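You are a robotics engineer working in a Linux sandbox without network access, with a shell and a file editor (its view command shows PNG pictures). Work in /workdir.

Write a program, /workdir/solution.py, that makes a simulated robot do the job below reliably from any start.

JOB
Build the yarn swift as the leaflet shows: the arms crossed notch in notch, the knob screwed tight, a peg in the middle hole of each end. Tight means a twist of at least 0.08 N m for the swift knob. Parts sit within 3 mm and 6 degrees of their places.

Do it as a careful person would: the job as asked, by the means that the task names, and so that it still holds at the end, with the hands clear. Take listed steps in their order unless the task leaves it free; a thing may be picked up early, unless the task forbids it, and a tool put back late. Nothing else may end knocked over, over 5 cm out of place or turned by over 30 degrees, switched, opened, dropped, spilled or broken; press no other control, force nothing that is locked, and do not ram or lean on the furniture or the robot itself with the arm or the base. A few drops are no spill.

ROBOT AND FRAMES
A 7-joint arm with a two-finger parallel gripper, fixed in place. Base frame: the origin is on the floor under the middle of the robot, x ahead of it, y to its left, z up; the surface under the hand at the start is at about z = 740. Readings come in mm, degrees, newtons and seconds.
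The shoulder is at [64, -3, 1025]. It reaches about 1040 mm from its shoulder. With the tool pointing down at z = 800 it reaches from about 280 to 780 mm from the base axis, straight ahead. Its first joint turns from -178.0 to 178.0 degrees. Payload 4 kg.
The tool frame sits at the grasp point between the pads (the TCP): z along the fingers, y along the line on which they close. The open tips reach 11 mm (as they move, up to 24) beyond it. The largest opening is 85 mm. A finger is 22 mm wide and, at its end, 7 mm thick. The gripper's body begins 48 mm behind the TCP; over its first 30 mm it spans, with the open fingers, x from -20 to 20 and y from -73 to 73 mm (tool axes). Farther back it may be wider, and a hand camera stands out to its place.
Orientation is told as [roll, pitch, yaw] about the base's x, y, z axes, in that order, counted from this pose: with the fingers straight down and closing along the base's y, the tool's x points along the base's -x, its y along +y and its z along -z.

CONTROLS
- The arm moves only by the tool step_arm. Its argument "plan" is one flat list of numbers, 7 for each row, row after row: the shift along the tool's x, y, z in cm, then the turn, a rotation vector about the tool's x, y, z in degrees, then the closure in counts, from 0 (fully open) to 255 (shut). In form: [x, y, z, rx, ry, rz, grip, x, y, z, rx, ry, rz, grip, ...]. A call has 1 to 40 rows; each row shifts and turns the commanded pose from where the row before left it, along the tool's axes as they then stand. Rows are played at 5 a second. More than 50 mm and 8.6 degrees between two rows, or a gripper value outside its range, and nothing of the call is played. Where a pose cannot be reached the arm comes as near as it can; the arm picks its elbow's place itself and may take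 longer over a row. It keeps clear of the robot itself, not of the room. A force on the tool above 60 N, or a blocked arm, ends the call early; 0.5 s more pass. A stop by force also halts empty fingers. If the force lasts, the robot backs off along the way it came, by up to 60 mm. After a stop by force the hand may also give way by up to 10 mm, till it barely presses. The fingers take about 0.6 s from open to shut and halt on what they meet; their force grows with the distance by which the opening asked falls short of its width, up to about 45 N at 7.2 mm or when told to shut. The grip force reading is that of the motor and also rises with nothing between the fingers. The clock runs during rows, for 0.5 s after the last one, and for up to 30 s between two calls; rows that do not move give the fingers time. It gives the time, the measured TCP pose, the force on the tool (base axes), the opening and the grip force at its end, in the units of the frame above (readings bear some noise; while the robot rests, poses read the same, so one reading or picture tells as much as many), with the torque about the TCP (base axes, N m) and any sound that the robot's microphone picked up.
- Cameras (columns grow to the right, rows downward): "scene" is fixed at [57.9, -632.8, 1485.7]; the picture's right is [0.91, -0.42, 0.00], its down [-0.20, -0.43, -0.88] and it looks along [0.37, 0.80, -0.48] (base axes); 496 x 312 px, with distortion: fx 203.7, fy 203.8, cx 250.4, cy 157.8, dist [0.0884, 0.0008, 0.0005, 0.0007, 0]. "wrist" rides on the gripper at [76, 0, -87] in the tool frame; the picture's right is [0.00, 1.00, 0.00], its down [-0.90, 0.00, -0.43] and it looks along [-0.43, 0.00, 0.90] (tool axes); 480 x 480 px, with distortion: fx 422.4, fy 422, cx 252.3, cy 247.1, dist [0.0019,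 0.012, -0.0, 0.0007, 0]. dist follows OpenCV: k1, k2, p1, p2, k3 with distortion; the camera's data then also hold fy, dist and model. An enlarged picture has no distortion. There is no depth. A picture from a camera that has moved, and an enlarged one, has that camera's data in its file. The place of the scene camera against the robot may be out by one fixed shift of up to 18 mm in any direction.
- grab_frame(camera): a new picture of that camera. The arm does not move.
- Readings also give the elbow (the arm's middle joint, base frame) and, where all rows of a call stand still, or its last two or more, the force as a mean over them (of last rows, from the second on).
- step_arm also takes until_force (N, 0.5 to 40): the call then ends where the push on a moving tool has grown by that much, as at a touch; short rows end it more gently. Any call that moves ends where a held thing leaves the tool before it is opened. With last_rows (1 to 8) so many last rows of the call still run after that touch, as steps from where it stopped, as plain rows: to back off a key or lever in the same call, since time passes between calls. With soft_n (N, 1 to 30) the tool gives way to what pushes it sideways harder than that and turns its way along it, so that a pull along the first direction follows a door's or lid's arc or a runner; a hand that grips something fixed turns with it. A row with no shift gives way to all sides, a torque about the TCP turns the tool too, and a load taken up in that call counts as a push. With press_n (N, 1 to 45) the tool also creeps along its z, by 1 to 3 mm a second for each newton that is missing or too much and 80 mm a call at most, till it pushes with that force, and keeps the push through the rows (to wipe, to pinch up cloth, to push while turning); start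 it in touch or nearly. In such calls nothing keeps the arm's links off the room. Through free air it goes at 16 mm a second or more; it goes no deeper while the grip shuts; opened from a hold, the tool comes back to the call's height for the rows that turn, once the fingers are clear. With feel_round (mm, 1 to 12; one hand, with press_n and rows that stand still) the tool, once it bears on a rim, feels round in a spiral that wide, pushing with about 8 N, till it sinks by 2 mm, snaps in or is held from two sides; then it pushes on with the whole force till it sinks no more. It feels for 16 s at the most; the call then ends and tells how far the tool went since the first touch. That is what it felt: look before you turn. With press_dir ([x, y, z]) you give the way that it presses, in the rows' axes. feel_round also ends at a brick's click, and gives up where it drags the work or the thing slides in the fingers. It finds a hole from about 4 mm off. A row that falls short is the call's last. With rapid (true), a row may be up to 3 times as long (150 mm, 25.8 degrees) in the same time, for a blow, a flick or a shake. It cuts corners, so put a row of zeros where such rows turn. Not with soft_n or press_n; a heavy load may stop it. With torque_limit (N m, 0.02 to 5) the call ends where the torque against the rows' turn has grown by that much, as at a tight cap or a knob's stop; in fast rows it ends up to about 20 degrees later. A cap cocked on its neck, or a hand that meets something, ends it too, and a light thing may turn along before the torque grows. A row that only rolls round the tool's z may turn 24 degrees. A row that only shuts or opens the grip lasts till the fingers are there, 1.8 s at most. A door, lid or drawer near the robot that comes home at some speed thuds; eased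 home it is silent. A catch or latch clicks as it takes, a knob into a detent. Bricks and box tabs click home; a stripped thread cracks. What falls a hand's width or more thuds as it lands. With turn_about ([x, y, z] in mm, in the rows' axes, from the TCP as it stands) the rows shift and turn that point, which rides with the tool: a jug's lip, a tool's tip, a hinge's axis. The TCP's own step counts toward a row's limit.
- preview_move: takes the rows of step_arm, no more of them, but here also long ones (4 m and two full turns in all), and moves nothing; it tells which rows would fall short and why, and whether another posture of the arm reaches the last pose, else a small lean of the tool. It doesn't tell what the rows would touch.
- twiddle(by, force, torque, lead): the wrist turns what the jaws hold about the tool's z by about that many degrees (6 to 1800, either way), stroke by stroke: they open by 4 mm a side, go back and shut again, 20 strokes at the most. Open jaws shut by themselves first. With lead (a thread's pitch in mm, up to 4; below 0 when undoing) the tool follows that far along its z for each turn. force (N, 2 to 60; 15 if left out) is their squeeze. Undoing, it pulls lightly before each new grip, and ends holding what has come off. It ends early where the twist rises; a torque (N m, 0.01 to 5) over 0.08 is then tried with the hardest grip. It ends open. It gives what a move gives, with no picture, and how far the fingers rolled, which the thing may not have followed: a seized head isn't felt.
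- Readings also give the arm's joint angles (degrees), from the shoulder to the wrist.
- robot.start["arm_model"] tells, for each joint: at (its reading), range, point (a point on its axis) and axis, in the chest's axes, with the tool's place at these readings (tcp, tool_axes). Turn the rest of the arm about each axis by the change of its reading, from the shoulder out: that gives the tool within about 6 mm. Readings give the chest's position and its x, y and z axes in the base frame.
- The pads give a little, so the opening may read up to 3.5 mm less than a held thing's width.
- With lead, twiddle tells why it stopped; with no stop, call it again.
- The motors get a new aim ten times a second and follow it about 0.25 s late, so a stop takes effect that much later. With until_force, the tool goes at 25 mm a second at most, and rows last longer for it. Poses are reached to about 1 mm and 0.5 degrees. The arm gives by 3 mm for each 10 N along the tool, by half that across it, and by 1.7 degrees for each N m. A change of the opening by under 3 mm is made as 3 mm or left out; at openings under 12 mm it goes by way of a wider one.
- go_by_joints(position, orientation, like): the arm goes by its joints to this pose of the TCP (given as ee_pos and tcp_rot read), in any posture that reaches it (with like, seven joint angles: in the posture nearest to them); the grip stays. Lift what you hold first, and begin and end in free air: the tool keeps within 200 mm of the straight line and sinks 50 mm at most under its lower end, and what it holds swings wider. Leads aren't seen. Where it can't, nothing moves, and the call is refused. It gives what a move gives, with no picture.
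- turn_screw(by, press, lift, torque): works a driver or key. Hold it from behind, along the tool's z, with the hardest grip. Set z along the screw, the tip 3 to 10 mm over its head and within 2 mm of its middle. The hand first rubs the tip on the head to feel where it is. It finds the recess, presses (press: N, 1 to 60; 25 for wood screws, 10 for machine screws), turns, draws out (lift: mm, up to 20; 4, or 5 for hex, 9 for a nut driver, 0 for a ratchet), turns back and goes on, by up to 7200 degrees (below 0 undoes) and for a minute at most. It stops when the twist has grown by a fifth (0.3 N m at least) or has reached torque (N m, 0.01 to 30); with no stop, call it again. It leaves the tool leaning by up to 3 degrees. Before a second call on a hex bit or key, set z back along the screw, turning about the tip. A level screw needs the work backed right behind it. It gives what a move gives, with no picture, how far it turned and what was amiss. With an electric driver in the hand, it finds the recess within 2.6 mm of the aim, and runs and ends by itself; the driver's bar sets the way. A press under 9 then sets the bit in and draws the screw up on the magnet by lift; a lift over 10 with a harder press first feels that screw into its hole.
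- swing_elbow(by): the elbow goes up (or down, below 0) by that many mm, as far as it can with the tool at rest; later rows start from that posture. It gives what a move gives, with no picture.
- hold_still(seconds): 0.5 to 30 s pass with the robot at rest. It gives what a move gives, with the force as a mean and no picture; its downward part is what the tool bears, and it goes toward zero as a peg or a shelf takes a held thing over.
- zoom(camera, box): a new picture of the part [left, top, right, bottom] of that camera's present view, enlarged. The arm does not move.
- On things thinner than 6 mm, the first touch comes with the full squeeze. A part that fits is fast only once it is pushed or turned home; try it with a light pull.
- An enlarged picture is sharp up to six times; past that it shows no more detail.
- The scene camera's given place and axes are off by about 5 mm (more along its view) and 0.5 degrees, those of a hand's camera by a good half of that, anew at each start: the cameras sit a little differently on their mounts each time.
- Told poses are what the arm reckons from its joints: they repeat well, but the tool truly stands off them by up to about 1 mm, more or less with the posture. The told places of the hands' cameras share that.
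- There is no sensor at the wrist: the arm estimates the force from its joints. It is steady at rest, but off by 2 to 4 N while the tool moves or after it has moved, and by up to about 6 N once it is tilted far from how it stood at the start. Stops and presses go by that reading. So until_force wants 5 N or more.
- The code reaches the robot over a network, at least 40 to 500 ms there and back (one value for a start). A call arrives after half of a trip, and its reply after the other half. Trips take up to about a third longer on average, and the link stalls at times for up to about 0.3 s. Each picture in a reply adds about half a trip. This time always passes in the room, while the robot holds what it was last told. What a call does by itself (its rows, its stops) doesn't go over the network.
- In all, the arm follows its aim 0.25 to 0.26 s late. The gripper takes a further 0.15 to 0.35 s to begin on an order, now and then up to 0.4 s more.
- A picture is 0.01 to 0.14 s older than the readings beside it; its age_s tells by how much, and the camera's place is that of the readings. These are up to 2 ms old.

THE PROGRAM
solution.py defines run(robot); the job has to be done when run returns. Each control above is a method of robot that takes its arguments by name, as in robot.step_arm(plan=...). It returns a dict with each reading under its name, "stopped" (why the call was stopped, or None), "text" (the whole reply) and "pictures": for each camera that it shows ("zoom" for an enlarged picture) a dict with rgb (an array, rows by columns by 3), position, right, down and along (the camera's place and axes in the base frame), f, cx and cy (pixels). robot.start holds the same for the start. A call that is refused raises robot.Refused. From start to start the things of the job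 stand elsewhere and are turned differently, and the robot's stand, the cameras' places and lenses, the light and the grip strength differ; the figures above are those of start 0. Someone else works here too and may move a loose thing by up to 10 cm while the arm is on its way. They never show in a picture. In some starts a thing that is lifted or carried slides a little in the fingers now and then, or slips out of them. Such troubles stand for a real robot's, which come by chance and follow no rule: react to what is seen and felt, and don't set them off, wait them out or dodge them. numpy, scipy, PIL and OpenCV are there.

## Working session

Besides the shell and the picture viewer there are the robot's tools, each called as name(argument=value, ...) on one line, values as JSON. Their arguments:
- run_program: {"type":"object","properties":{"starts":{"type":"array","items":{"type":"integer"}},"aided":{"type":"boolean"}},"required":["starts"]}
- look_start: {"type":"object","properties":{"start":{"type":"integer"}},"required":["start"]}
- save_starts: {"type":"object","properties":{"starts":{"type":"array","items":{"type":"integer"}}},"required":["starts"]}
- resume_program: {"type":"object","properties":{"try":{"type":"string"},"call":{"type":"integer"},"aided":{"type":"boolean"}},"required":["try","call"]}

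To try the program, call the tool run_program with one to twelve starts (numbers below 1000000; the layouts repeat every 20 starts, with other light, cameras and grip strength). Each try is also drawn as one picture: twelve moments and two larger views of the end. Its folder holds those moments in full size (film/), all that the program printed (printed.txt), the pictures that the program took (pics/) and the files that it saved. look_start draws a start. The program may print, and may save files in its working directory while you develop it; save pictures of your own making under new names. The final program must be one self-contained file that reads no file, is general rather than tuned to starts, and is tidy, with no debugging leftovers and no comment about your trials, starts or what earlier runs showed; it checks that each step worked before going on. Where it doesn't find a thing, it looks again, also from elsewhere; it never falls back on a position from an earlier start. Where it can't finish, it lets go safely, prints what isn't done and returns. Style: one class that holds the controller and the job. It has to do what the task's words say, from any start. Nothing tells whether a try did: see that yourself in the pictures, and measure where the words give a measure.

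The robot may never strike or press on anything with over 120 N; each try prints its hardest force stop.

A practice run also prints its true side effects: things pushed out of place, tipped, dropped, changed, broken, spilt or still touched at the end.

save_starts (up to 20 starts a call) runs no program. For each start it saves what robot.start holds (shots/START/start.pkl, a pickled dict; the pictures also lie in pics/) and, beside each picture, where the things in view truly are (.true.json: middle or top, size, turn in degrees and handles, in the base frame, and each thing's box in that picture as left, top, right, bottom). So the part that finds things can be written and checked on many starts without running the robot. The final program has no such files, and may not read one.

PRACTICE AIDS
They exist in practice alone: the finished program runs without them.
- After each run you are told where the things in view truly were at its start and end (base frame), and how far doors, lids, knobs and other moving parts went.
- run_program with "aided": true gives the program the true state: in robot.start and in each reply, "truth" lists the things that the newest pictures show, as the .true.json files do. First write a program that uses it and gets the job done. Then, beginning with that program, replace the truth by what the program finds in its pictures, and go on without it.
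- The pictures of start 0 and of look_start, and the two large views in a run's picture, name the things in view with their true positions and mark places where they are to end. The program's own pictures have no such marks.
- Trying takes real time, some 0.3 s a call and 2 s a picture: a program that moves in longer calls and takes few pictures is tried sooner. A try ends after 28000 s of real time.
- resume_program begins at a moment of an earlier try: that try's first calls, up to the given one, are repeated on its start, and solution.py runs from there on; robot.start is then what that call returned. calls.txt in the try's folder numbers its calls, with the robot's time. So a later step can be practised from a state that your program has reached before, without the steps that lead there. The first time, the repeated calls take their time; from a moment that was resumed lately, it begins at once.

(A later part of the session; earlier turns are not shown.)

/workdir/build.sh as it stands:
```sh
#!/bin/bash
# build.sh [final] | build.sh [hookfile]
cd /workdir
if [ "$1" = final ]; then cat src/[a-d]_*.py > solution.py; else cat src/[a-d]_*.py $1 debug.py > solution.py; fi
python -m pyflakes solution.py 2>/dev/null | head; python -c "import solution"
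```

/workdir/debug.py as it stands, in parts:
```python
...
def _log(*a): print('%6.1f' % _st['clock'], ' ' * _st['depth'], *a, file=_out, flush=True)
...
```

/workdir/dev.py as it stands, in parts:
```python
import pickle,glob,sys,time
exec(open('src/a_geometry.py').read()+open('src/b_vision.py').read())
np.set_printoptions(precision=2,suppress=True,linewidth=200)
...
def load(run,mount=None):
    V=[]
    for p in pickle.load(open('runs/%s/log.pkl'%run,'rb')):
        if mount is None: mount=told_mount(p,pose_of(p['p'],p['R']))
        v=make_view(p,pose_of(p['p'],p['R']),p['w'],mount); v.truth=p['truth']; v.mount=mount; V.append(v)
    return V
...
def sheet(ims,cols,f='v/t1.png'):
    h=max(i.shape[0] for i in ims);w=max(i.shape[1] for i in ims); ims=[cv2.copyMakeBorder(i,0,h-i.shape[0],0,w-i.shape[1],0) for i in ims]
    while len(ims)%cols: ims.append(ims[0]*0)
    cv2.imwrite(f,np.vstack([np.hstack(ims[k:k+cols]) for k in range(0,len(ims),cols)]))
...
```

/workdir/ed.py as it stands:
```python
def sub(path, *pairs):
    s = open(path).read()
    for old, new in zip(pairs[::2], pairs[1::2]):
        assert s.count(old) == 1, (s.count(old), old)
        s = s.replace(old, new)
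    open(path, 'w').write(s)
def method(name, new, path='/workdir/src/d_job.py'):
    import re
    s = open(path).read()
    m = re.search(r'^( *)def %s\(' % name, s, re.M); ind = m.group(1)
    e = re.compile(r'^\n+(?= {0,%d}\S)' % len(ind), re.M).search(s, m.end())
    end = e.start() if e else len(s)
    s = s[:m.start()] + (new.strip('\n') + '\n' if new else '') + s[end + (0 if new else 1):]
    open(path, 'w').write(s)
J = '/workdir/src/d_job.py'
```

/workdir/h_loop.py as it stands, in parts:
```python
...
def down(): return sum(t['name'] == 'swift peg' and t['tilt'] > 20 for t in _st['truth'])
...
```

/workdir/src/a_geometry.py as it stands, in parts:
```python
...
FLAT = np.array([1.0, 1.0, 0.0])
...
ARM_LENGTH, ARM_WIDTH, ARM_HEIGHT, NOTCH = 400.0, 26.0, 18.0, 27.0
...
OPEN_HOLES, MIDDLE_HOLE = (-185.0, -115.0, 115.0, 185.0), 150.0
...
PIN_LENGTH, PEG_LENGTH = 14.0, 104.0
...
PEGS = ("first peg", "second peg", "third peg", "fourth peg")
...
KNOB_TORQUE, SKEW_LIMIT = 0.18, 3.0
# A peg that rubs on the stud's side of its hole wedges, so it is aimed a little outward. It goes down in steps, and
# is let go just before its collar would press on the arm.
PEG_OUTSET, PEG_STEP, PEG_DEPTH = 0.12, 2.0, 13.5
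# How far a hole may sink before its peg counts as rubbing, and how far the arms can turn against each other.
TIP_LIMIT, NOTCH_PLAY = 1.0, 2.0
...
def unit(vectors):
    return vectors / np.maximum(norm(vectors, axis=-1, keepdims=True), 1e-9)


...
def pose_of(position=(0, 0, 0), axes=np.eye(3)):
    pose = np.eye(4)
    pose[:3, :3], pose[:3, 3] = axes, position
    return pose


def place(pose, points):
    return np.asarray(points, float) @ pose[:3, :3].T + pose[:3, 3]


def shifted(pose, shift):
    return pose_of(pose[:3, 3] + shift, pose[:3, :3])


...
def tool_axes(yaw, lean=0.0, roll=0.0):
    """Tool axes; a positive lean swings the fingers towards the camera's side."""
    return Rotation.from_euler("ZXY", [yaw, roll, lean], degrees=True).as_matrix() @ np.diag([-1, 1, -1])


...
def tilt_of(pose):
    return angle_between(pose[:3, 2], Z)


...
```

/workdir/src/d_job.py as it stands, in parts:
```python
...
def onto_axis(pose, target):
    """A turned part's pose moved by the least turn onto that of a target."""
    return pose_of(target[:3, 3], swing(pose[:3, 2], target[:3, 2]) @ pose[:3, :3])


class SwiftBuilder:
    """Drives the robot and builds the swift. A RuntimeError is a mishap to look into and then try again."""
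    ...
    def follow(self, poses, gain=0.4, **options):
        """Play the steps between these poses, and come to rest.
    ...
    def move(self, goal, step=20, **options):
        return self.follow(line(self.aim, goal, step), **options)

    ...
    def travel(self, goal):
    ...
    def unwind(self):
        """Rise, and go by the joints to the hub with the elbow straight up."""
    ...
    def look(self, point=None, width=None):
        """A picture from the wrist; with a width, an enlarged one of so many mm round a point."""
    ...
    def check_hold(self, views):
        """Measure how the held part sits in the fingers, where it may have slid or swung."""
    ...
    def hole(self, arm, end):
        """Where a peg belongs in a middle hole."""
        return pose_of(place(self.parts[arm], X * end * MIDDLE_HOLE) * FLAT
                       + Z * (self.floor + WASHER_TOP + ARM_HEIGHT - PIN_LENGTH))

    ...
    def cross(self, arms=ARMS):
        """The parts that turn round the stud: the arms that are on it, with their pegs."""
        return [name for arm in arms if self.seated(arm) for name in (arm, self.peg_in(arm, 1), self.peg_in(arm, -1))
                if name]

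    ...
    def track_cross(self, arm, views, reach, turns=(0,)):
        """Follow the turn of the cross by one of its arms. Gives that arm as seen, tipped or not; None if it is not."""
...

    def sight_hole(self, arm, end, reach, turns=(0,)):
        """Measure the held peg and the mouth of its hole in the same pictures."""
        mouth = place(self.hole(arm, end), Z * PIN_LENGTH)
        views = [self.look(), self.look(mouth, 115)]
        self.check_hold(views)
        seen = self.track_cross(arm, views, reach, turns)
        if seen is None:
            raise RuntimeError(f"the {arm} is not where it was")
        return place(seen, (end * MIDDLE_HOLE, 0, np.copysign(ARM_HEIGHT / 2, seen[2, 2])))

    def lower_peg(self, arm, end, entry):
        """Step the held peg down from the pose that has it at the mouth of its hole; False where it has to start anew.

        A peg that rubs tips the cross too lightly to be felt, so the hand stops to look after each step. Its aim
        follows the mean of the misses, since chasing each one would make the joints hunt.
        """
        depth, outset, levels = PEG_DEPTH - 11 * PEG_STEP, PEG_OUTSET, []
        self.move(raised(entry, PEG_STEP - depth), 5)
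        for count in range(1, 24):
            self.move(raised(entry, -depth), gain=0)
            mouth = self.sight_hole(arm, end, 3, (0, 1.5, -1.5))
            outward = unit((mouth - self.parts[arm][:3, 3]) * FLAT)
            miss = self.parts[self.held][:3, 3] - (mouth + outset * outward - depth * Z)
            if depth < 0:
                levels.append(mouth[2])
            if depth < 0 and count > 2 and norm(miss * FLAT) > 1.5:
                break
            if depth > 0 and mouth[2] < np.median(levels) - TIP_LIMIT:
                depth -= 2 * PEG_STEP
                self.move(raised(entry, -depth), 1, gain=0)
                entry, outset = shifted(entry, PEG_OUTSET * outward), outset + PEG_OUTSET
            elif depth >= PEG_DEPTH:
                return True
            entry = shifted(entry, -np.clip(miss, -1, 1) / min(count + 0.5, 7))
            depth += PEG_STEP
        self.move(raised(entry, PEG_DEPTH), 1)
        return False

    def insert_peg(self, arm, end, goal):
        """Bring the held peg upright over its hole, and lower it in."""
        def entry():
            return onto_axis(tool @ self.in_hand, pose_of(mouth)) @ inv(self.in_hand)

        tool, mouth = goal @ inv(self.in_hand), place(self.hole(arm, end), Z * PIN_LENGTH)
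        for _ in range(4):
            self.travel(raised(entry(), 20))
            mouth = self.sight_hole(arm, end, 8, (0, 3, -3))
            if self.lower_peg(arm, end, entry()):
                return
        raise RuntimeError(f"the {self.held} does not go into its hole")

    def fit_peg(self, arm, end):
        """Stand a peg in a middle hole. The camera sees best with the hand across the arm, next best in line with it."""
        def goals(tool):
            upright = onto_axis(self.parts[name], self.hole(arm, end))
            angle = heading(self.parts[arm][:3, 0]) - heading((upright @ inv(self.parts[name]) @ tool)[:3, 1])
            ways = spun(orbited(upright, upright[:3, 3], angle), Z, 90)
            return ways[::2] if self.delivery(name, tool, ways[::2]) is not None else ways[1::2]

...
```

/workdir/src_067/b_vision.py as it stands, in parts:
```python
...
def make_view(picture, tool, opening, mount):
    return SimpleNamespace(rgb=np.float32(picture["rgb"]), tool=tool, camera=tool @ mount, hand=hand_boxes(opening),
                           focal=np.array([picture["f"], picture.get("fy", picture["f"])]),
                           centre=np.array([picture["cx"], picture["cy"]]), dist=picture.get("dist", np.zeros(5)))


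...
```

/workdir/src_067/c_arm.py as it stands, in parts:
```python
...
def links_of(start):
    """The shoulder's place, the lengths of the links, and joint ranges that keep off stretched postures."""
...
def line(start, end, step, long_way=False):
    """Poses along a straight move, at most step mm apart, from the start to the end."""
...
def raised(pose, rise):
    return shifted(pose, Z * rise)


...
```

```bash
cd /workdir; python - <<'E'
import pickle,numpy as np
R=sum([pickle.load(open('runs/070_start%d/stairs.pkl'%s,'rb')) for s in (2,22)],[])
for var in ('plain','wait','one','corr'):
    for v,k,xy,E in R:
        if v!=var or np.abs(E).max()>3: continue
        o=xy-[64,-3]; o=o/np.linalg.norm(o)
        print('%-5s'%v,k,' '.join('%2d'%round(10*x) for x in E[:,:2]@[-o[1],o[0]]),'|',' '.join('%2d'%round(10*x) for x in E[:,:2]@o))
E
```

```text
plain 0  3  3  4  4  5  4  4  4  3  3  3  5  2  5  3  6  5  4  4  4 |  1  0  4  4  4  4  2  1  1  3  1  1  3  1  3  2  1  2  2  2
plain 1 -2 -2 -3 -2 -4 -2 -3 -4 -2 -3 -4 -4 -6 -3 -5 -3 -4 -4 -6 -6 |  0  0  1  0  0  0  1  0  0 -1 -3  0  0  2  0  0  0  3  5  5
plain 2 -7 -5 -3 -3 -4 -6 -4 -3 -6 -4 -4 -6 -4 -4 -3 -4 -5 -3 -4 -6 |  0 -2 -2 -1  0 -1  0 -1 -1  0 -2 -1 -4 -2 -2 -3  0 -2 -2 -3
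plain 3  4  2  2  2  1  4  1  2  2  2  3  1  3  2 -1  0  0  0  0  1 |  5  2  2  2  1  0  0  2  2  2  1  0  0  2  2  2  0  3  3  2
plain 0  4  5  5  5  3  5  4  5  6  5  5  6  5  6  6  6  5  7  8  6 |  7  4  3  1  4  4  4  2  5  4  3  6  3  3  1 -1  1  5  3  1
plain 1 -4 -2 -3 -5 -4 -4 -4 -3 -3 -4 -2 -2 -3 -5 -3 -4 -3 -3 -4 -4 |  4  3  4  3  3  2  3  2  2  2  3  4  0  1  1  2  1  2  2  3
plain 2  4  3  3  2  3  1  2  4  2  4  3  5  4  2  4  4  3  6  4  5 |  3  4  1  1  1  1  2  3  3  3  2  2  0  3  4  2  1  0  2  1
plain 3 -1 -3 -2 -1 -3 -4 -6 -3 -2 -2 -4 -5 -3 -3 -3 -2 -3 -2 -2 -2 |  1  0  4  3  0  2  2  0  2  1  2  3 -1  3  0  1  0  0 -1  1
wait  0  0  1  1  1  3  0 -1 -1  0  2  1  2  2  3  2  2  4  4  1  1 |  1  2  3  3  1  3  3  6  3  0 -4 -3 -1 -2 -2 -2 -3 -2 -4 -2
wait  1  0  1  1 -1 -1  1 -1  2  0  0  0  1  1 -2 -1 -1 -2  1  1 -2 | -1  0  3  2  1  0  2  1  2  1  1  1  0  3  3  2  5  3  3  1
wait  2  5  5  5  3  5  8  6  6  6 -2 -3 -2  0 -2 -2  0  1  0  0 -1 |  0  0  1  0  0  1  2 -2  0 -4 -4 -4 -5 -2 -4 -2 -4  0  0 -1
wait  3  0  3  0  3  1  2  2  3  3  2  2  0  2  1  2 -2 -1  0  0  1 |  3  0 -1  2  2  0 -1 -1 -1  0  3  0 -1  0  0  0  1  0  0  2
wait  0  1  2  2  2  1  3  4  1  3  5  4  4  3  2  4  4  4  4 -4 -4 |  1  1  3  3  1  2  2  1  3  2  2  0  0  3  2  2  2  2 -3  0
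wait  1 -3 -2  0 -1  0  0  3 -1 -2  0  1  2  1  0  3  6  3  3  3  1 |  1  1  2  1  0  3  0  1  0  0  2  0  0  1  0  1  0  0 -2  0
wait  2  0  2  1  1  2 -2 -1  0 -1  1  1  0  0  0 -1  0  0  1  3  1 |  2  3  3  0  3  1  0  2  1  3  0  3  2  5  5  5  2  3  2  1
wait  3 -3 -5 -5 -6 -3 -2 -5 -3 -3  4 -2 -2 -3 -5  4  5  5  4  2  5 |  1  1  2  0  3  2  1  3  3 -2  5  2  4  6  0  2 -3  0 -1  1
one   0 -1 -3 -2 -4 -2 -2 -4 -3 -4 -3 -5 -3 -4 -5 -3 -1 -7 -5 -6 -5 | -7 -7 -6 -2 -4 -5 -6 -6 -6 -7 -9 -7 -6 -6 -6 -10 -5 -6 -4 -7
one   1 -4 -4  0 -4 -3 -5 -4 -2 -3 -1  0 -5 -4 -3 -2 -1 -1 -1 -3 -4 |  4  5  4  6  7  4  4  6  5  4 -5  3  3  4  6  4  7  5  5  5
one   2  2  1  0  1  2  0  2  1  0  0  0  1  2  0  4  2  1  1  3  2 |  0  2  0  3  2  4  2  1  3  2  3  0  3  3  0  3  3  3  3  3
one   3 -1 -2 -1 -1 -3 -1  0 -2 -2  1 -1 -1  0  0  0  0  1  0  0  1 |  0  0  0  2 -2  0  0  0  0 -1 -2  0 -1  0 -2 -1  1 -3  0  0
one   0  4  4  3  4  2  3  3  4  2  1  3 -1  0  1 -1  1  0  0 -1 -1 |  1  2  0 -2  4  3  4  3  4  5  3  4  4  5  2  2  2  2  1  1
one   1  0 -3  1 -2 -2  0 -3 -1 -2 -1 -1  0 -2 -1 -2 -2  1  0  2  0 | -2 -1 -1 -3 -2  0 -2 -1 -1 -1 -2  0 -2 -1  1 -2  1  0 -2  0
one   2  3  6  4  4  4  4  4  3  4  4  1  3  4  2  3  3  1  4  2  3 |  1 -2 -1 -2 -2 -2 -1 -1 -3 -2 -2  1 -2  0  0 -1 -1 -1 -3 -1
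one   3  0  1  1  2  2  2  0  2  0  2  2  1  4  2  1  1  0 -1  2  0 |  1 -4  0 -3 -2 -3 -4 -2 -1 -3 -2 -3 -2 -2 -1 -3 -2 -3 -1 -2
corr  0  2  1  1  2  1  0  0  0 -1 -1 -2 -3  1 -3 -4 -3 -4 -4 -3 -4 |  0  0 -1  0  0  0 -1  0 -2  1 -1  1  0  1 -1  1  1  1  3  1
corr  1 -6  4  3  3  3  3  3  2  2  2  2  3  1  1  2  1  2  0  1  0 |  0 -1  0 -1  2  1  3 -1  2  2  1  1  2  1  3  1  2  2  0 -1
corr  2 -1  0 -1 -2 -2 -2 -2 -2 -1 -5 -5 -4  7 -5  4 -5  5  5  2 -1 |  1  0  2  2  1 -1  3 -1  2 -1 -2  0  4 -2  5 -1  3  3 -4 -3
corr  3  1  2  2  5  4  0 -1  1  0  2 -6 -5 -5 -2 -2 -3 -3 -4 -3 -3 | -3 -1  1  3  1  2  3  1  2  2 -2  3  5  5  2  3  4  1  3  0
corr  0 -1 -3  0 -1  0  1 -2 -1 -1  6 -3 -4 -2 -2 -3 -2  1  0  1  0 |  1  0 -4  3  1  0 -2  4  3 -6  3  1  2  1  2  0  1 -1  1  0
corr  1  3 -4  4 -2 -2 -2 -1  0 -1 -3 -1 -2 -1 -1  1  0  1  0  1 -1 | -2  5 -3  6  2  1  0  2  0  0  0  2  0 -1  1 -1 -1 -1  0  2
corr  2  1 -1 -3 -4 -3 -4 -6  0  0  0 -2 -2 -1 -3 -2  0 -2 -3 -1  8 |  2 -1 -5 -3 -2 -1 -4  8  0  0  3 -1  1  1  1  3  1  4  2 -4
corr  3  8 -5 -5  0  0 -4 -1 -2 -2 -2 -1  0 -1 -2  6  5 -2 -4 -2 -2 |  0  5 -6  0  1  3  0  2  3  4  5  3  2  2 -3 -5 -2 -2 -2 -5
```

```bash
cd /workdir; cat > h_x.py <<'E'

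LIMIT = 1e9
PAT = dict(a2=[2, 0], a4=[4, 0], slow=[4, 3, 2, 1, 0], creep=[3, 1.5, 1, .6, .3, 0], a10=[10, 5, 0], dg=[3, -2, 1.3, -.8, .4, 0], dg2=[3, 3, -1.5, -1.5, .8, .8, -.4, -.4, 0], none=[0])
def HOOK(b):
    b.unwind(); R = []
    for xy, yaw in [((622, 283), -135), ((409, 494), -135), ((410, 282), -45)]:
        entry = pose_of((*xy, 900), tool_axes(yaw, 15)); o = unit((entry[:3, 3] - b.links.shoulder) * FLAT); t = np.cross(Z, o)
        b.travel(raised(entry, 60)); b.move(raised(entry, 10), gain=0); b.aim = raised(entry, 10)
        for var, pat in PAT.items():
            E = []
            for i in range(8):
                b.follow([b.aim] + [shifted(entry, Z * 12 + t * a) for a in pat] + [raised(entry, 10)], gain=0); e = (b.tool - raised(entry, 10))[:3, 3]; E.append((e @ t, e @ o))
            for h in (8, 6, 4, 2):
                b.move(raised(entry, h), gain=0); e = (b.tool - raised(entry, h))[:3, 3]; E.append((e @ t, e @ o))
            E = np.array(E); f = lambda x: ' '.join('%2d' % round(10 * v) for v in x)
            _log('RES %-5s' % var, f(E[:8, 0]), '>', f(E[8:, 0]), '|', f(E[:8, 1]), '>', f(E[8:, 1]))
    return True
E
./build.sh h_x.py
```

```text
(no output)
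```

run_program(starts=[2], aided=true)

```text
start 2: the program ran to its end; ended at 534 s after 296 calls; force stops 0; side effects: none; picture: runs/071_start2/film.png
truly, at the start (base frame, mm): swift arm middle [395.0, 268.0, 758.0], turned -45.0 degrees; swift arm middle [435.0, 308.0, 758.0], turned -45.0 degrees; swift peg middle [296.0, 516.0, 802.0], turned -45.0 degrees; swift peg middle [254.0, 558.0, 802.0], turned -45.0 degrees; swift peg middle [346.0, 565.0, 802.0], turned -45.0 degrees; swift peg middle [303.0, 608.0, 802.0], turned -45.0 degrees; swift knob middle [693.0, 290.0, 762.0], turned 170.0 degrees; yarn swift project board middle [491.0, 364.0, 752.0], turned -45.0 degrees; swift foot middle [515.0, 388.0, 785.0], turned -45.0 degrees
truly, at the end (base frame, mm): swift arm middle [395.0, 268.0, 758.0], turned -45.0 degrees; swift arm middle [435.0, 308.0, 758.0], turned -45.0 degrees; swift peg middle [296.0, 516.0, 802.0], turned -45.0 degrees; swift peg middle [254.0, 558.0, 802.0], turned -45.0 degrees; swift peg middle [346.0, 565.0, 802.0], turned -45.0 degrees; swift peg middle [303.0, 608.0, 802.0], turned -45.0 degrees; swift knob middle [693.0, 290.0, 762.0], turned 170.0 degrees; yarn swift project board middle [491.0, 364.0, 752.0], turned -45.0 degrees; swift foot middle [515.0, 388.0, 785.0], turned -45.0 degrees; yarn swift leaflet middle [759.0, 563.0, 873.0], turned -42.0 degrees
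```

```bash
cd /workdir; grep RES runs/071_start2/log.txt | cut -c13- | sort -s -k1,1
```

```text
a10    3  6  3 -1  3 -1  5  1 >  2  0  4  0 | -1 -6 -5 -3 -5 -7 -8 -3 > -4 -5 -8 -7
a10    2  4  2  4  3  4  5  4 >  2  3  2  3 |  1  2  2  2 -1  1  2  2 >  3  2  2  2
a10    4  1 -6  1 -5 -1  2  0 >  1  0  1 -2 | -2  0  1  1 -2  0 -5 -2 > -3 -3  0 -1
a2     1  0  0  2  0  1  2  1 >  0  1  2  1 |  0 -1 -1 -1 -2 -2 -2 -3 > -5 -4 -7 -3
a2     2  5  3  5  3 -4 -4 -3 > -2 -2 -2 -2 |  1  0  1  2  2  4  4  3 >  4  4  3  4
a2     1  1  0 -2 -3  0 -1  1 >  2  1  2  2 |  0  1  0 -1 -3  0  1  0 > -2 -1 -2 -1
a4     4  3  2  4  2  4  1  3 >  3  2  1  2 | -3 -2 -4 -3 -2 -4 -4 -4 > -5 -6 -4 -6
a4     5  2  1  3 -3 -1  1 -1 >  3  2  3  3 |  0 -1  2  2  1  2  0  1 > -1  1  1  1
a4    -2 -2 -2  2 -3  0  3  2 >  3  4  3  0 | -3 -7 -4 -1 -1 -2 -2 -1 > -3 -2  0 -1
creep  1 -3  4 -2  3  4  1  4 >  6  6  5  5 |  0 -3 -4 -4 -1  1  0  2 >  2 -3 -2 -2
creep -1  0 -3 -5  0  2  7 -1 > -3 -3 -3 -2 |  2  1  0  2 -1 -2 -2 -2 >  0  1 -2  2
creep  0  1  1  5  5 -4  0 -4 > -1 -2 -2 -2 | -5 -4  0 -3 -5 -6 -3 -3 > -2 -1 -2 -2
dg     0 -1  3  5  0  1  2 -2 >  2  0  0  3 | -1 -3 -4 -2 -4 -5 -4 -1 > -1 -3 -1 -3
dg     1  7  5 -2  1  1 -4  0 >  0  1  0 -1 |  0 -1 -3  5  3  2  3 -1 > -2 -4  1 -1
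dg    -1  3 -4  1 -2  3  3  1 >  3  3  0  1 | -3 -1  0  1 -3  0  0 -3 >  0  1  2 -1
dg2   -1  1 -1  0  0  0  0  0 > -1 -2  0 -1 | -5 -5 -3 -3 -1 -1 -4 -4 > -2 -3 -5 -5
dg2    1  7  2  1  2  5  2  5 >  5  3  3  3 |  0 -1  2  1 -5 -1 -6  2 >  2  0  1  1
dg2   -4  1  1  0 -2 -2 -1 -4 > -5 -4 -5 -5 | -3 -3  0  1  1  2 -7  0 >  4  3  4  3
none  -1  0  0  0  0  1  1  1 >  3  1  4  3 | -3 -4 -3 -3 -5 -5 -5 -5 > -4 -7 -5 -5
none   3  3  3  1  1  1  0  0 > -1  3 -1  2 |  2  0  0  5  4  3  2  2 >  1  3  1  2
none   6  5  5  5  5  5  5  5 >  4  5  5  4 |  1  0 -1 -1 -3 -3 -3 -5 > -5 -3 -3 -5
slow  -2  2  7  3 -2  4 -2  2 >  4  2  1  0 | -1 -4 -1 -1 -1  0 -2 -2 > -2 -4  0  0
slow  -3 -2  5  3  1  6  1  6 >  4  4  3  4 | -1  1  2  0  2  5  0  1 > -1  1 -1 -1
slow  -3 -1  2 -1  0 -4  4 -3 >  0  2 -2 -2 |  1 -5 -2 -3 -4 -1 -2 -5 > -3 -1 -4 -3
```

```bash
cd /workdir; cat > /tmp/e.py <<'E'
from ed import *
sub('src/a_geometry.py', '''# A peg that rubs on the stud's side of its hole wedges, so it is aimed a little outward. It goes down in steps, and
# is let go just before its collar would press on the arm.
PEG_OUTSET, PEG_STEP, PEG_DEPTH = 0.12, 2.0, 13.5
''', '''# A peg that rubs on the stud's side of its hole wedges, so it is aimed a little outward; the slack is how far it may
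# miss that aim along the arm. It goes down in steps, and is let go just before its collar would press on the arm.
PEG_OUTSET, PEG_SLACK, PEG_STEP, PEG_DEPTH = 0.12, 0.13, 2.0, 13.5
''')
method('sight_hole', '''
    def sight_hole(self, arm, end, height):
        """Where the mouth of a hole is. The peg at this height over it is measured too, unless its shadow is near."""
        views = [self.look(), self.look(place(self.hole(arm, end), Z * PIN_LENGTH), 115)]
        if height > PEG_STEP:
            self.check_hold(views)
        reach = 3 if height < PIN_LENGTH else 8
        seen = self.track_cross(arm, views, reach, (0, reach / 2, -reach / 2))
        if seen is None:
            raise RuntimeError(f"the {arm} is not where it was")
        return place(seen, (end * MIDDLE_HOLE, 0, np.copysign(ARM_HEIGHT / 2, seen[2, 2])))
''')
method('lower_peg', '''
    def lower_peg(self, arm, end, entry, slack):
        """Land the held peg over its hole and step it straight down. Gives its miss where it has to land anew.

        The joints stick anywhere within half a millimetre of their aim, but stay there while the hand only sinks.
        A peg that rubs tips the cross too lightly to be felt, so the hand stops to look after each step.
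        """
        heights, levels = np.arange(-PEG_DEPTH, 7, PEG_STEP)[::-1], []
        top, aside = raised(entry, heights[0] + PEG_STEP), np.cross(Z, unit(entry[:3, 3] - self.links.shoulder))
        self.follow(line(self.aim, shifted(top, 3 * aside), 8) + [top, raised(entry, heights[0])], gain=0)
        for height in heights[1:]:
            self.move(raised(entry, height), gain=0)
            mouth = self.sight_hole(arm, end, height)
            outward = unit((mouth - self.parts[arm][:3, 3]) * FLAT)
            miss = self.parts[self.held][:3, 3] - (mouth + PEG_OUTSET * outward + height * Z)
            if height > 0:
                if max(abs(miss @ outward), abs(miss @ np.cross(Z, outward)) / 1.6) > slack * (1 + len(levels) / 2):
                    return miss
                levels.append(mouth[2])
                entry = raised(entry, -miss[2] / len(levels))
            elif mouth[2] < np.median(levels) - TIP_LIMIT or norm(miss * FLAT) > 1.5:
                self.move(shifted(entry, PEG_STEP * Z + 2 * PEG_OUTSET * outward), 1, gain=0)
                return miss * FLAT
        return None
''')
method('insert_peg', '''
    def insert_peg(self, arm, end, goal):
        """Bring the held peg upright over its hole, and lower it in. The aim follows the mean of the misses."""
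        def upright():
            return onto_axis(tool @ self.in_hand, pose_of(mouth)) @ inv(self.in_hand)

        tool, mouth = goal @ inv(self.in_hand), place(self.hole(arm, end), Z * PIN_LENGTH)
        for _ in range(3):
            self.travel(raised(upright(), 20))
            mouth = self.sight_hole(arm, end, 20)
            entry = upright()
            for count in range(1, 20):
                miss = self.lower_peg(arm, end, entry, PEG_SLACK * (1 + count / 12))
                if miss is None:
                    return
                if count > 2 and norm(miss * FLAT) > 1.5:
                    break
                entry = shifted(entry, -miss / min(count, 4))
        raise RuntimeError(f"the {self.held} does not go into its hole")
''')
E
PYTHONPATH=. python /tmp/e.py; sed -n '/def way_to_tip/,/def seat(self/p' src/d_job.py
```

```text
    def way_to_tip(self, name):
        """How an arm that lies level but wrong side up can be rolled a quarter turn; None where it cannot."""
        pose, top = self.parts[name], self.top_side(name)
        if name not in ARMS or top[2] > 0.7 or (gap_between(pose, levelled("arm", pose, self.floor)) > 2).any():
            return None
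        across, width = unit(np.cross(Z, pose[:3, 0])), section_of(pose)[0]
        for way, offset, yaw in product((across, -across), (32, -32, 60, -60), (0, 180)):
            tilting, hooking, end = tipping(pose, way, offset, yaw)
            path = tilting + hooking
            if (top @ way < 0.5 and np.isfinite([strain(self.links, tool) for tool in path]).all()
                    and passable(self.links, path) and self.accessible(path[0], width + 14, 3)
                    and min(self.room(tool, width + TIPPING_SLACK, name)[0] for tool in path) > 2
                    and all(gap_of("arm", end, *other) > 5 for other in self.others(name))
                    and (self.ground(place(end, SURFACES["arm"])) == self.floor).all()):
                return way, offset, yaw
        return None

    def tip(self, name):
        """Try to roll an arm a quarter turn towards the right way up; False where there is no way to."""
        choice = self.way_to_tip(name)
        if choice is None:
            return False
        grip, width = tipping(self.parts[name], *choice)[0][0], section_of(self.parts[name])[0]
        guesses = []
        if self.approach(name, grip, width + 14):
            across = unit(np.cross(Z, self.parts[name][:3, 0]))
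            tilting, hooking, end = tipping(self.parts[name], across * np.sign(across @ choice[0]), *choice[1:])
            self.set_opening(0)
            stopped = self.follow([self.aim] + tilting, until_force=15)
            self.set_opening(width + TIPPING_SLACK)
            if not stopped:
                self.follow([self.aim] + hooking, until_force=15)
            guesses = [end]
        self.move(raised(grip, HOVER))
        self.set_opening(OPENINGS["arm"])
        if not self.refit(name, [self.look()], (3, 3, 0.05, 0.05, 0.05, 2), 5, guesses):
            self.find(name)
        return True

    def drag(self, name, way):
        """Pull an arm along the board by any part of it that the fingers can get at; False where there is none."""
        if not self.grasp(name, lambda *_: [shifted(self.parts[name], SLIDE * way)]):
            return False
        self.feel_to(shifted(self.aim, SLIDE * way + Z), limit=12)
        self.release()
        self.look_round()
        return True

    def shove(self, name, way):
        """Push a part along with the shut fingertips; False where there is no room for that."""
        kind, pose = kind_of(name), self.parts[name]
        points = place(pose, SURFACES[kind])
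        rear = points[points @ way < (points @ way).min() + 2].mean(axis=0)
        for yaw, lean in product((0, 180), (0, 20, -20)):
            axes = tool_axes(heading(way) + yaw, lean)
            start = pose_of(rear - 19 * way - fingertip_reach(0) * axes[:, 2] + Z * abs(lean) / 8, axes)
            path = line(start, shifted(start, (SLIDE + 8) * way), 10)
            rooms = np.array([self.room(tool, 0, name) for tool in path])
            if self.accessible(start, 0, 1.5) and passable(self.links, path) and rooms.min() > 1.5:
                break
        else:
            return False
        self.handled = name
        self.set_opening(0)
        self.travel(raised(start, HOVER))
        self.settle(raised(start, 25), again=1)
        if self.feel_to(start):
            self.feel_to(path[-1], limit=12)
            self.move(shifted(self.aim, -5 * way), 5)
        self.rise(HOVER)
        self.set_opening(WIDE_OPEN)
        self.parts[name] = shifted(pose, way * max(0, way @ (self.tool - start)[:3, 3] - 3))
        self.look_round()
        return True

    def clear_ways(self, name):
        """The directions in which a part can be pushed without running into anything or off the board."""
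        kind, pose = kind_of(name), self.parts[name]
        along = pose[:3, 0 if kind == "arm" else 2]
        ways = [direction(heading(along) + angle) for angle in range(0, 360, 45)]

        def room(part):
            points = place(part, SURFACES[kind])
            gaps = [gap_of(kind, part, *other) for other in self.others(name)]
            inside = -box_distance(np.c_[BOARD_EDGES, [-500, 500]][None], place(inv(self.board), points)).max()
            return np.minimum([min(gaps), inside, (points[:, 2] - self.ground(points)).min()], 1)

        return [way for way in ways if all((room(shifted(pose, step * way)) > room(pose) - 2.5).all()
                                           for step in np.linspace(0, SLIDE, 5))]

    def elbow_room(self, name):
        """The most room that the hand has at any grasp by which a part can be lifted."""
        return max((min(self.room(raised(tool, rise), OPENINGS[kind_of(name)], name)[0] for rise in (0, 20, 45))
                    for tool in self.grasps(name) if balanced(self.parts[name], tool)), default=-100)

    def uncover(self, name):
        """Make room for the hand at a part: set a loose part aside, turn the cross, or slide a part along."""
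        def within_reach(parts):
            twin = self.supposing(parts)
            return twin.plan(name, twin.parkings) is not None

        fixed = [name, "foot", *self.cross()] + ["knob"] * self.tight
        gaps = {other: gap_of(kind_of(name), self.parts[name], kind_of(other), pose)
                for other, pose in self.parts.items() if other not in fixed}
        for other, gap in gaps.items():
            if gap < 100 and within_reach({key: self.parts[key] for key in self.parts if key != other}):
                if self.park(other):
                    return
        for angle in (20, -20, 32, -32, 45, -45) if self.cross() else ():
            if within_reach(self.turned_cross(angle)) and self.turn_cross(angle):
                return
        room = self.elbow_room(name)
        slides = [(self.supposing({**self.parts, mover: shifted(self.parts[mover], SLIDE * way)}).elbow_room(name) - room,
                   mover, way) for mover in [name] + [other for other in gaps if gaps[other] < 35]
                  for way in self.clear_ways(mover)]
        slides.sort(key=lambda slide: -slide[0])
        if any(gain > 3 and (self.drag if mover in ARMS else self.shove)(mover, way) for gain, mover, way in slides):
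            return
        # Of two arms that lie side by side, one is pushed out lengthwise, so that its end can be gripped.
        if not any(mover in ARMS and abs(way @ self.parts[mover][:3, 0]) > 0.9 and self.shove(mover, way)
                   for _, mover, way in slides):
            raise LookupError(f"the {name} is out of the hand's reach")

    def take(self, name, goals):
        """Grasp a part so that it can be brought to one of its goals, first righting or uncovering it if need be."""
        def workable(_, tool):
            (x, y, z), (least, most) = self.top_side(name) @ tool[:3, :3], WORKING_LEANS[kind_of(name)]
            square = abs(y) < 0.1 and least < np.degrees(np.arctan2(x, -z)) < most
            return goals(tool) if square and balanced(self.parts[name], tool) else []

        for _ in range(16):
            if self.grasp(name, workable):
                return
            if not (self.tip(name) or self.park(name)):
                self.uncover(name)
        raise RuntimeError(f"the {name} cannot be held as it must")

    def fetch(self, name, goals):
        """Pick a part up, and tell the goal to bring it to."""
        self.take(name, goals)
        self.lift()
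        goal = self.delivery(name, self.tool, goals(self.tool))
        if goal is None:
            raise RuntimeError(f"the {name} cannot be brought to its place")
        return goal

    # ------------------------------------------------------------ the swift

    def seat(self, name):
```

```bash
cd /workdir; cat > t9.py <<'E'
import pickle,glob,sys,time
exec(open('src/a_geometry.py').read()+open('src/b_vision.py').read()+open('src/c_arm.py').read()+open('src/d_job.py').read())
np.set_printoptions(precision=1,suppress=True,linewidth=200)
def builder(run,i=-1):
    d=pickle.load(open(glob.glob('runs/%s*/views.pkl'%run)[0],'rb')); v=d['views'][i]
    b=SwiftBuilder.__new__(SwiftBuilder); b.links=links_of({'arm_model':d['model'],'chest position':d['chest']})
    b.__dict__.update({k:v[k] for k in 'parts held in_hand mount floor board block tight tool opening'.split()}); b.aim=b.tool; b.calibrated=b.surveyed=True; b.handled=None
    return b
if __name__=='__main__':
    for run in ('067_start22','067_start14','069_start101','069_start102'):
        b=builder(run); print(run,b.links.lengths,b.links.shoulder,place(inv(b.board),b.links.shoulder))
        for n in PEGS:
            if n in b.parts and tilt_of(b.parts[n])>10:
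                p=inv(b.board)@b.parts[n]; print('  ',n,place(p,[[0,0,0],[0,0,104]]).ravel(),'r',norm((place(b.parts[n],Z*52)-b.links.shoulder)*FLAT).round())
E
python t9.py; python - <<'E'
import cv2,glob
ims=[cv2.imread(sorted(glob.glob('/workdir/runs/%s/film/*'%r))[-1]) for r in ('069_start101','069_start102')]
print([i.shape for i in ims]); print(sorted(glob.glob('/workdir/runs/069_start101/film/*'))[-3:])
E
```

```text
067_start22 [420.7 314.5 309.5] [  60.1    0.  1024.8] [ -45.9 -596.6  276. ]
067_start14 [420.8 314.4 309.5] [  60.    -0.1 1024.8] [-145.5 -597.4  274.5]
   first peg [ 15.  132.    8.8 -87.4 113.7   8.8] r 728.0
   second peg [ 620.7 -142.5   -1.4  525.8 -100.    -1.5] r 862.0
   third peg [-219.   139.3    8.8 -306.9   83.6    8.8] r 718.0
069_start101 [420.9 314.4 309.5] [  60.     0.  1024.8] [ -97.9 -546.4  275.8]
   second peg [-209.1  182.3   -0.2 -106.4  166.    -0.2] r 723.0
   fourth peg [ 5.3 17.8 79.5 69.3 50.6  4.4] r 596.0
069_start102 [420.8 314.4 309.5] [  60.     0.  1024.7] [ -49.9 -597.2  276.7]
   third peg [  -4.   188.9    0.8 -107.8  182.3    0.8] r 783.0
[(400, 640, 3), (400, 640, 3)]
['/workdir/runs/069_start101/film/09_1746s.png', '/workdir/runs/069_start101/film/10_2042s.png', '/workdir/runs/069_start101/film/11_2327s.png']
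```

```bash
cd /workdir; grep -n "confirm third peg" -A14 runs/069_start102/log.txt | grep "LOOK\|= " | head -4 | cut -c1-150; grep -n "confirm second peg" -A14 runs/069_start101/log.txt | grep "LOOK\|= " | head -4 | cut -c1-150
```

```text
556- 804.7     LOOK 111 <584.3 540.2 961.4|-134.2 24.8 0.0> 170
557- 808.6     LOOK 112 <578.3 450.7 928.7|-104.2 50.0 0.2> 170
561- 808.6       = True sc 0.88 n 286 [645.99 526.03 748.84] ax [-43.17  37.68  -0.01] h -119.4 err [0.8 0.2 0.8] tilt 90 yaw -131.0
562- 808.6      = True sc 0.88 n 286 [645.99 526.03 748.84] ax [-43.17  37.68  -0.01] h -119.4 err [0.8 0.2 0.8] tilt 90 yaw -131.0
2024-1729.5     LOOK 508 <514.6 531.8 951.8|-130.1 24.7 -0.1> 170
2025-1732.8     LOOK 509 <512.4 445.0 922.6|-100.1 49.7 -0.1> 170
2029-1732.8       = True sc 0.87 n 308 [495.58 594.66 748.84] ax [ 33.78 -46.29  -0.01] h -153.1 err [ 0.2 -0.3  0.8] tilt 90 yaw 36.0
2030-1732.8      = True sc 0.87 n 308 [495.58 594.66 748.84] ax [ 33.78 -46.29  -0.01] h -153.1 err [ 0.2 -0.3  0.8] tilt 90 yaw 36.0
```

```bash
cd /workdir; python - <<'E'
from dev import *
import pickle
d=pickle.load(open('runs/069_start102/views.pkl','rb'))['views']; e=pickle.load(open('runs/069_start101/views.pkl','rb'))['views']
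ims=[]
for v in (d[110],d[112],e[507],e[509]):
    ims.append(cv2.resize(cv2.imdecode(v['picture']['rgb'],1)[:,:,::-1],(420,420)))
sheet(ims,4)
E
```

```text
(no output)
```

View /workdir/v/t1.png

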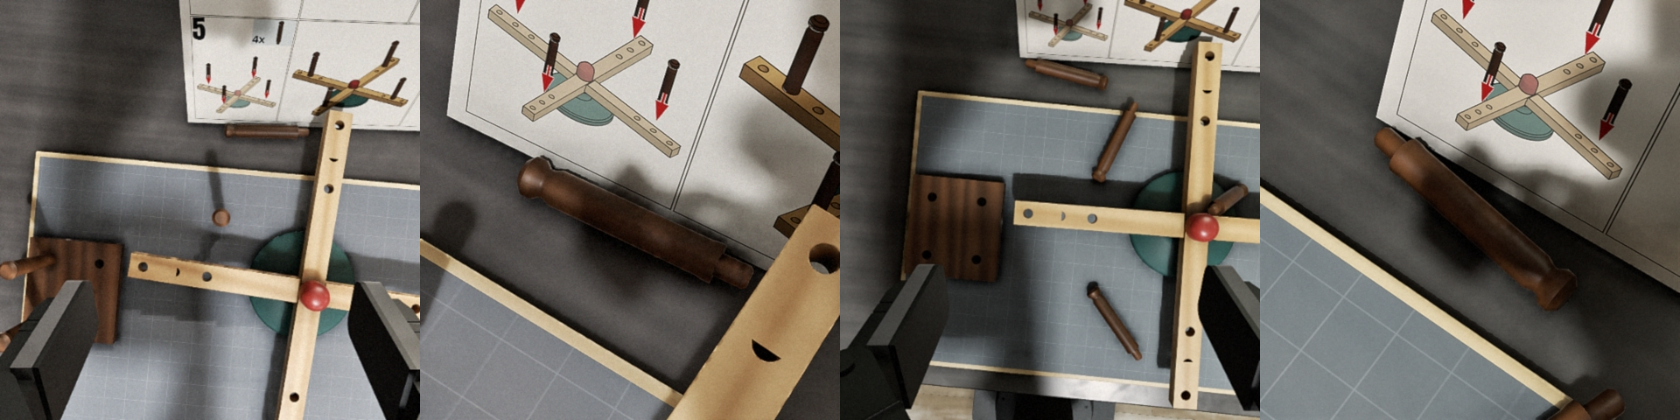

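```bash
cd /workdir; python - <<'E'
from dev import *
import pickle
def view(p):
    v=make_view(dict(p['picture'],rgb=cv2.imdecode(p['picture']['rgb'],1)),p['tool'],p['opening'],p['mount']); v.board=p['board']; return v
d=pickle.load(open('runs/069_start102/views.pkl','rb'))['views']; e=pickle.load(open('runs/069_start101/views.pkl','rb'))['views']
def ray(v,px):
    px=np.array(px)*v.rgb.shape[0]/420; r=v.camera[:3,:3]@np.r_[(px-v.centre)/v.focal,1]; return v.camera[:3,3],unit(r)
def tri(rs):
    A=sum(np.eye(3)-np.outer(r,r) for o,r in rs); b=sum((np.eye(3)-np.outer(r,r))@o for o,r in rs); return np.linalg.solve(A,b)
def onz(v,px,z=740):
    o,r=ray(v,px); return place(inv(v.board),o+r*(z-o[2])/r[2])
a,b=view(d[110]),view(d[112])
print('102 corner',place(inv(a.board),tri([ray(a,(188,122)),ray(b,(27,117))])),onz(a,(188,122)),onz(b,(27,117)),'edge',onz(a,(415,130)),onz(b,(320,265)))
print(' digit5/left line', place(inv(a.board),tri([ray(a,(197,114)),ray(b,(45,102))])), 'knob pic',place(inv(a.board),tri([ray(a,(236,88)),ray(b,(165,71))])))
a,b=view(e[507]),view(e[509])
print('101 corner',place(inv(a.board),tri([ray(a,(180,58)),ray(b,(117,117))])),onz(a,(180,58)),onz(b,(117,117)),'edge',onz(a,(415,70)),onz(b,(415,285)))
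E
grep -h -o '"name": "yarn swift leaflet"[^}]*}' shots/*/pics/*scene.true.json | head -3; python - <<'E'
import json,glob,numpy as np
for f in sorted(glob.glob('/workdir/shots/*/pics/*scene.true.json')):
    T=json.load(open(f)); T=T if isinstance(T,list) else T.get('things',T)
    L=[t for t in T if 'leaflet' in t['name']]; F=[t for t in T if 'foot' in t['name']]
    if L and F:
        d=np.array(L[0]['centre'])-F[0]['centre']; print(f.split('/')[3],round((d[0]-d[1])*.7071),round((d[0]+d[1])*.7071),L[0]['yaw'],L[0]['size'],end=' | ')
E
```

```text
102 corner [-154.54  189.1    -4.84] [-154.95  189.54   -8.  ] [-156.16  190.66   -8.  ] edge [133.06 205.51  -8.  ] [-10.64 195.92  -8.  ]
 digit5/left line [-143.37  194.25   11.55] knob pic [-99.81 222.57  32.25]
101 corner [-217.37  189.6    -5.69] [-217.84  190.24   -9.05] [-218.97  191.69   -9.05] edge [ 79.51 204.91  -9.05] [-74.33 198.36  -9.05]
"name": "yarn swift leaflet", "centre": [690.0, 530.0, 873.0], "size": [420.0, 193.0, 265.0], "yaw": -42.0, "tilt": 0, "foot_top_z": [740.0, 1005.0], "box": [15, 85, 147, 244]}
15 -27 324 -42.0 [420.0, 193.0, 265.0] | 
```

```bash
cd /workdir; python - <<'E'
import json,glob,numpy as np,pickle,re
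S={}
for f in glob.glob('shots/*/pics/*.true.json')+glob.glob('start0/pics/*.true.json'):
    T=json.load(open(f)); T=T if isinstance(T,list) else T.get('things',T)
    m=re.search(r'shots/(\d+)',f); S.setdefault(int(m[1])%20 if m else 0,{}).update({t['name']:t for t in T})
for f in glob.glob('runs/0[3-6]*/views.pkl'):
    try: V=pickle.load(open(f,'rb'))['views']
    except Exception: continue
    k=int(re.search(r'start(\d+)',f)[1])%20
    for v in V[:40]: S.setdefault(k,{}).update({t['name']:t for t in v['truth'] or []})
for k in sorted(S):
    D=S[k]
    if 'yarn swift leaflet' in D and 'swift foot' in D:
        L=D['yarn swift leaflet']; d=np.array(L['centre'])-D['swift foot']['centre']; print(k,round((d[0]-d[1])*.7071),round((d[0]+d[1])*.7071),L['yaw'],L['size'][1],end=' | ')
E
grep -n LEAFLET src/*.py | cut -c1-150
```

```text
0 89 314 -46.0 193.0 | 1 -11 293 -43.0 193.0 | 2 49 296 -42.0 193.0 | 3 21 296 -44.0 193.0 | 4 -26 319 -41.0 193.0 | 5 54 313 -47.0 193.0 | 6 12 310 -40.0 193.0 | 7 98 287 -55.0 193.0 | 8 -127 288 -51.0 193.0 | 9 -74 287 -50.0 193.0 | 11 -27 290 -41.0 193.0 | 13 5 319 -38.0 193.0 | 14 -83 321 -46.0 193.0 | 15 -27 324 -42.0 193.0 | 17 65 284 -52.0 193.0 | 19 -46 301 -56.0 193.0 | src/a_geometry.py:24:LEAFLET_DISTANCE, LEAFLET_SLOPE = 212.0, 0.27
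src/d_job.py:212:            gaps.append((LEAFLET_DISTANCE + LEAFLET_SLOPE * (corners[:, 2] - TABLE) - behind).min())
src/d_job.py:345:        if self.calibrated and place(inv(self.board), middle)[1] > LEAFLET_DISTANCE:
```

```bash
cd /workdir; ls; wc -l src/*.py; cat build.sh; ls runs | tail -5
```

```text
an_fling.py
an_peg.py
an_peg2.py
an_peg3.py
an_r.py
an_servo.py
an_settle.py
an_z.py
base.py
build.sh
debug.py
dev.py
e1.py
ea.py
ed.py
es.sh
exp_carry.py
exp_drop.py
exp_rel.py
exp_rock.py
g1.py
g2.py
h_loop.py
h_none.py
h_servo.py
h_tip.py
h_x.py
last.sh
lg.sh
log.txt
mkstate.py
mo.py
model.py
mont.py
pics
prof.py
runs
shots
solution.py
src
src_031
src_036
src_038
src_050
src_056
src_067
start0
state.py
t.py
t2.py
t3.py
t4.py
t5.py
t6.py
t7.py
t8.py
t9.py
t_cal.py
t_det.py
t_z.py
t_z2.py
t_z3.py
t_z4.py
v
vis0.py
  320 src/a_geometry.py
  260 src/b_vision.py
   63 src/c_arm.py
 1197 src/d_job.py
 1840 total
#!/bin/bash
# build.sh [final] | build.sh [hookfile]
cd /workdir
if [ "$1" = final ]; then cat src/[a-d]_*.py > solution.py; else cat src/[a-d]_*.py $1 debug.py > solution.py; fi
python -m pyflakes solution.py 2>/dev/null | head; python -c "import solution"
069_start103
069_start104
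070_start2
070_start22
071_start2
```

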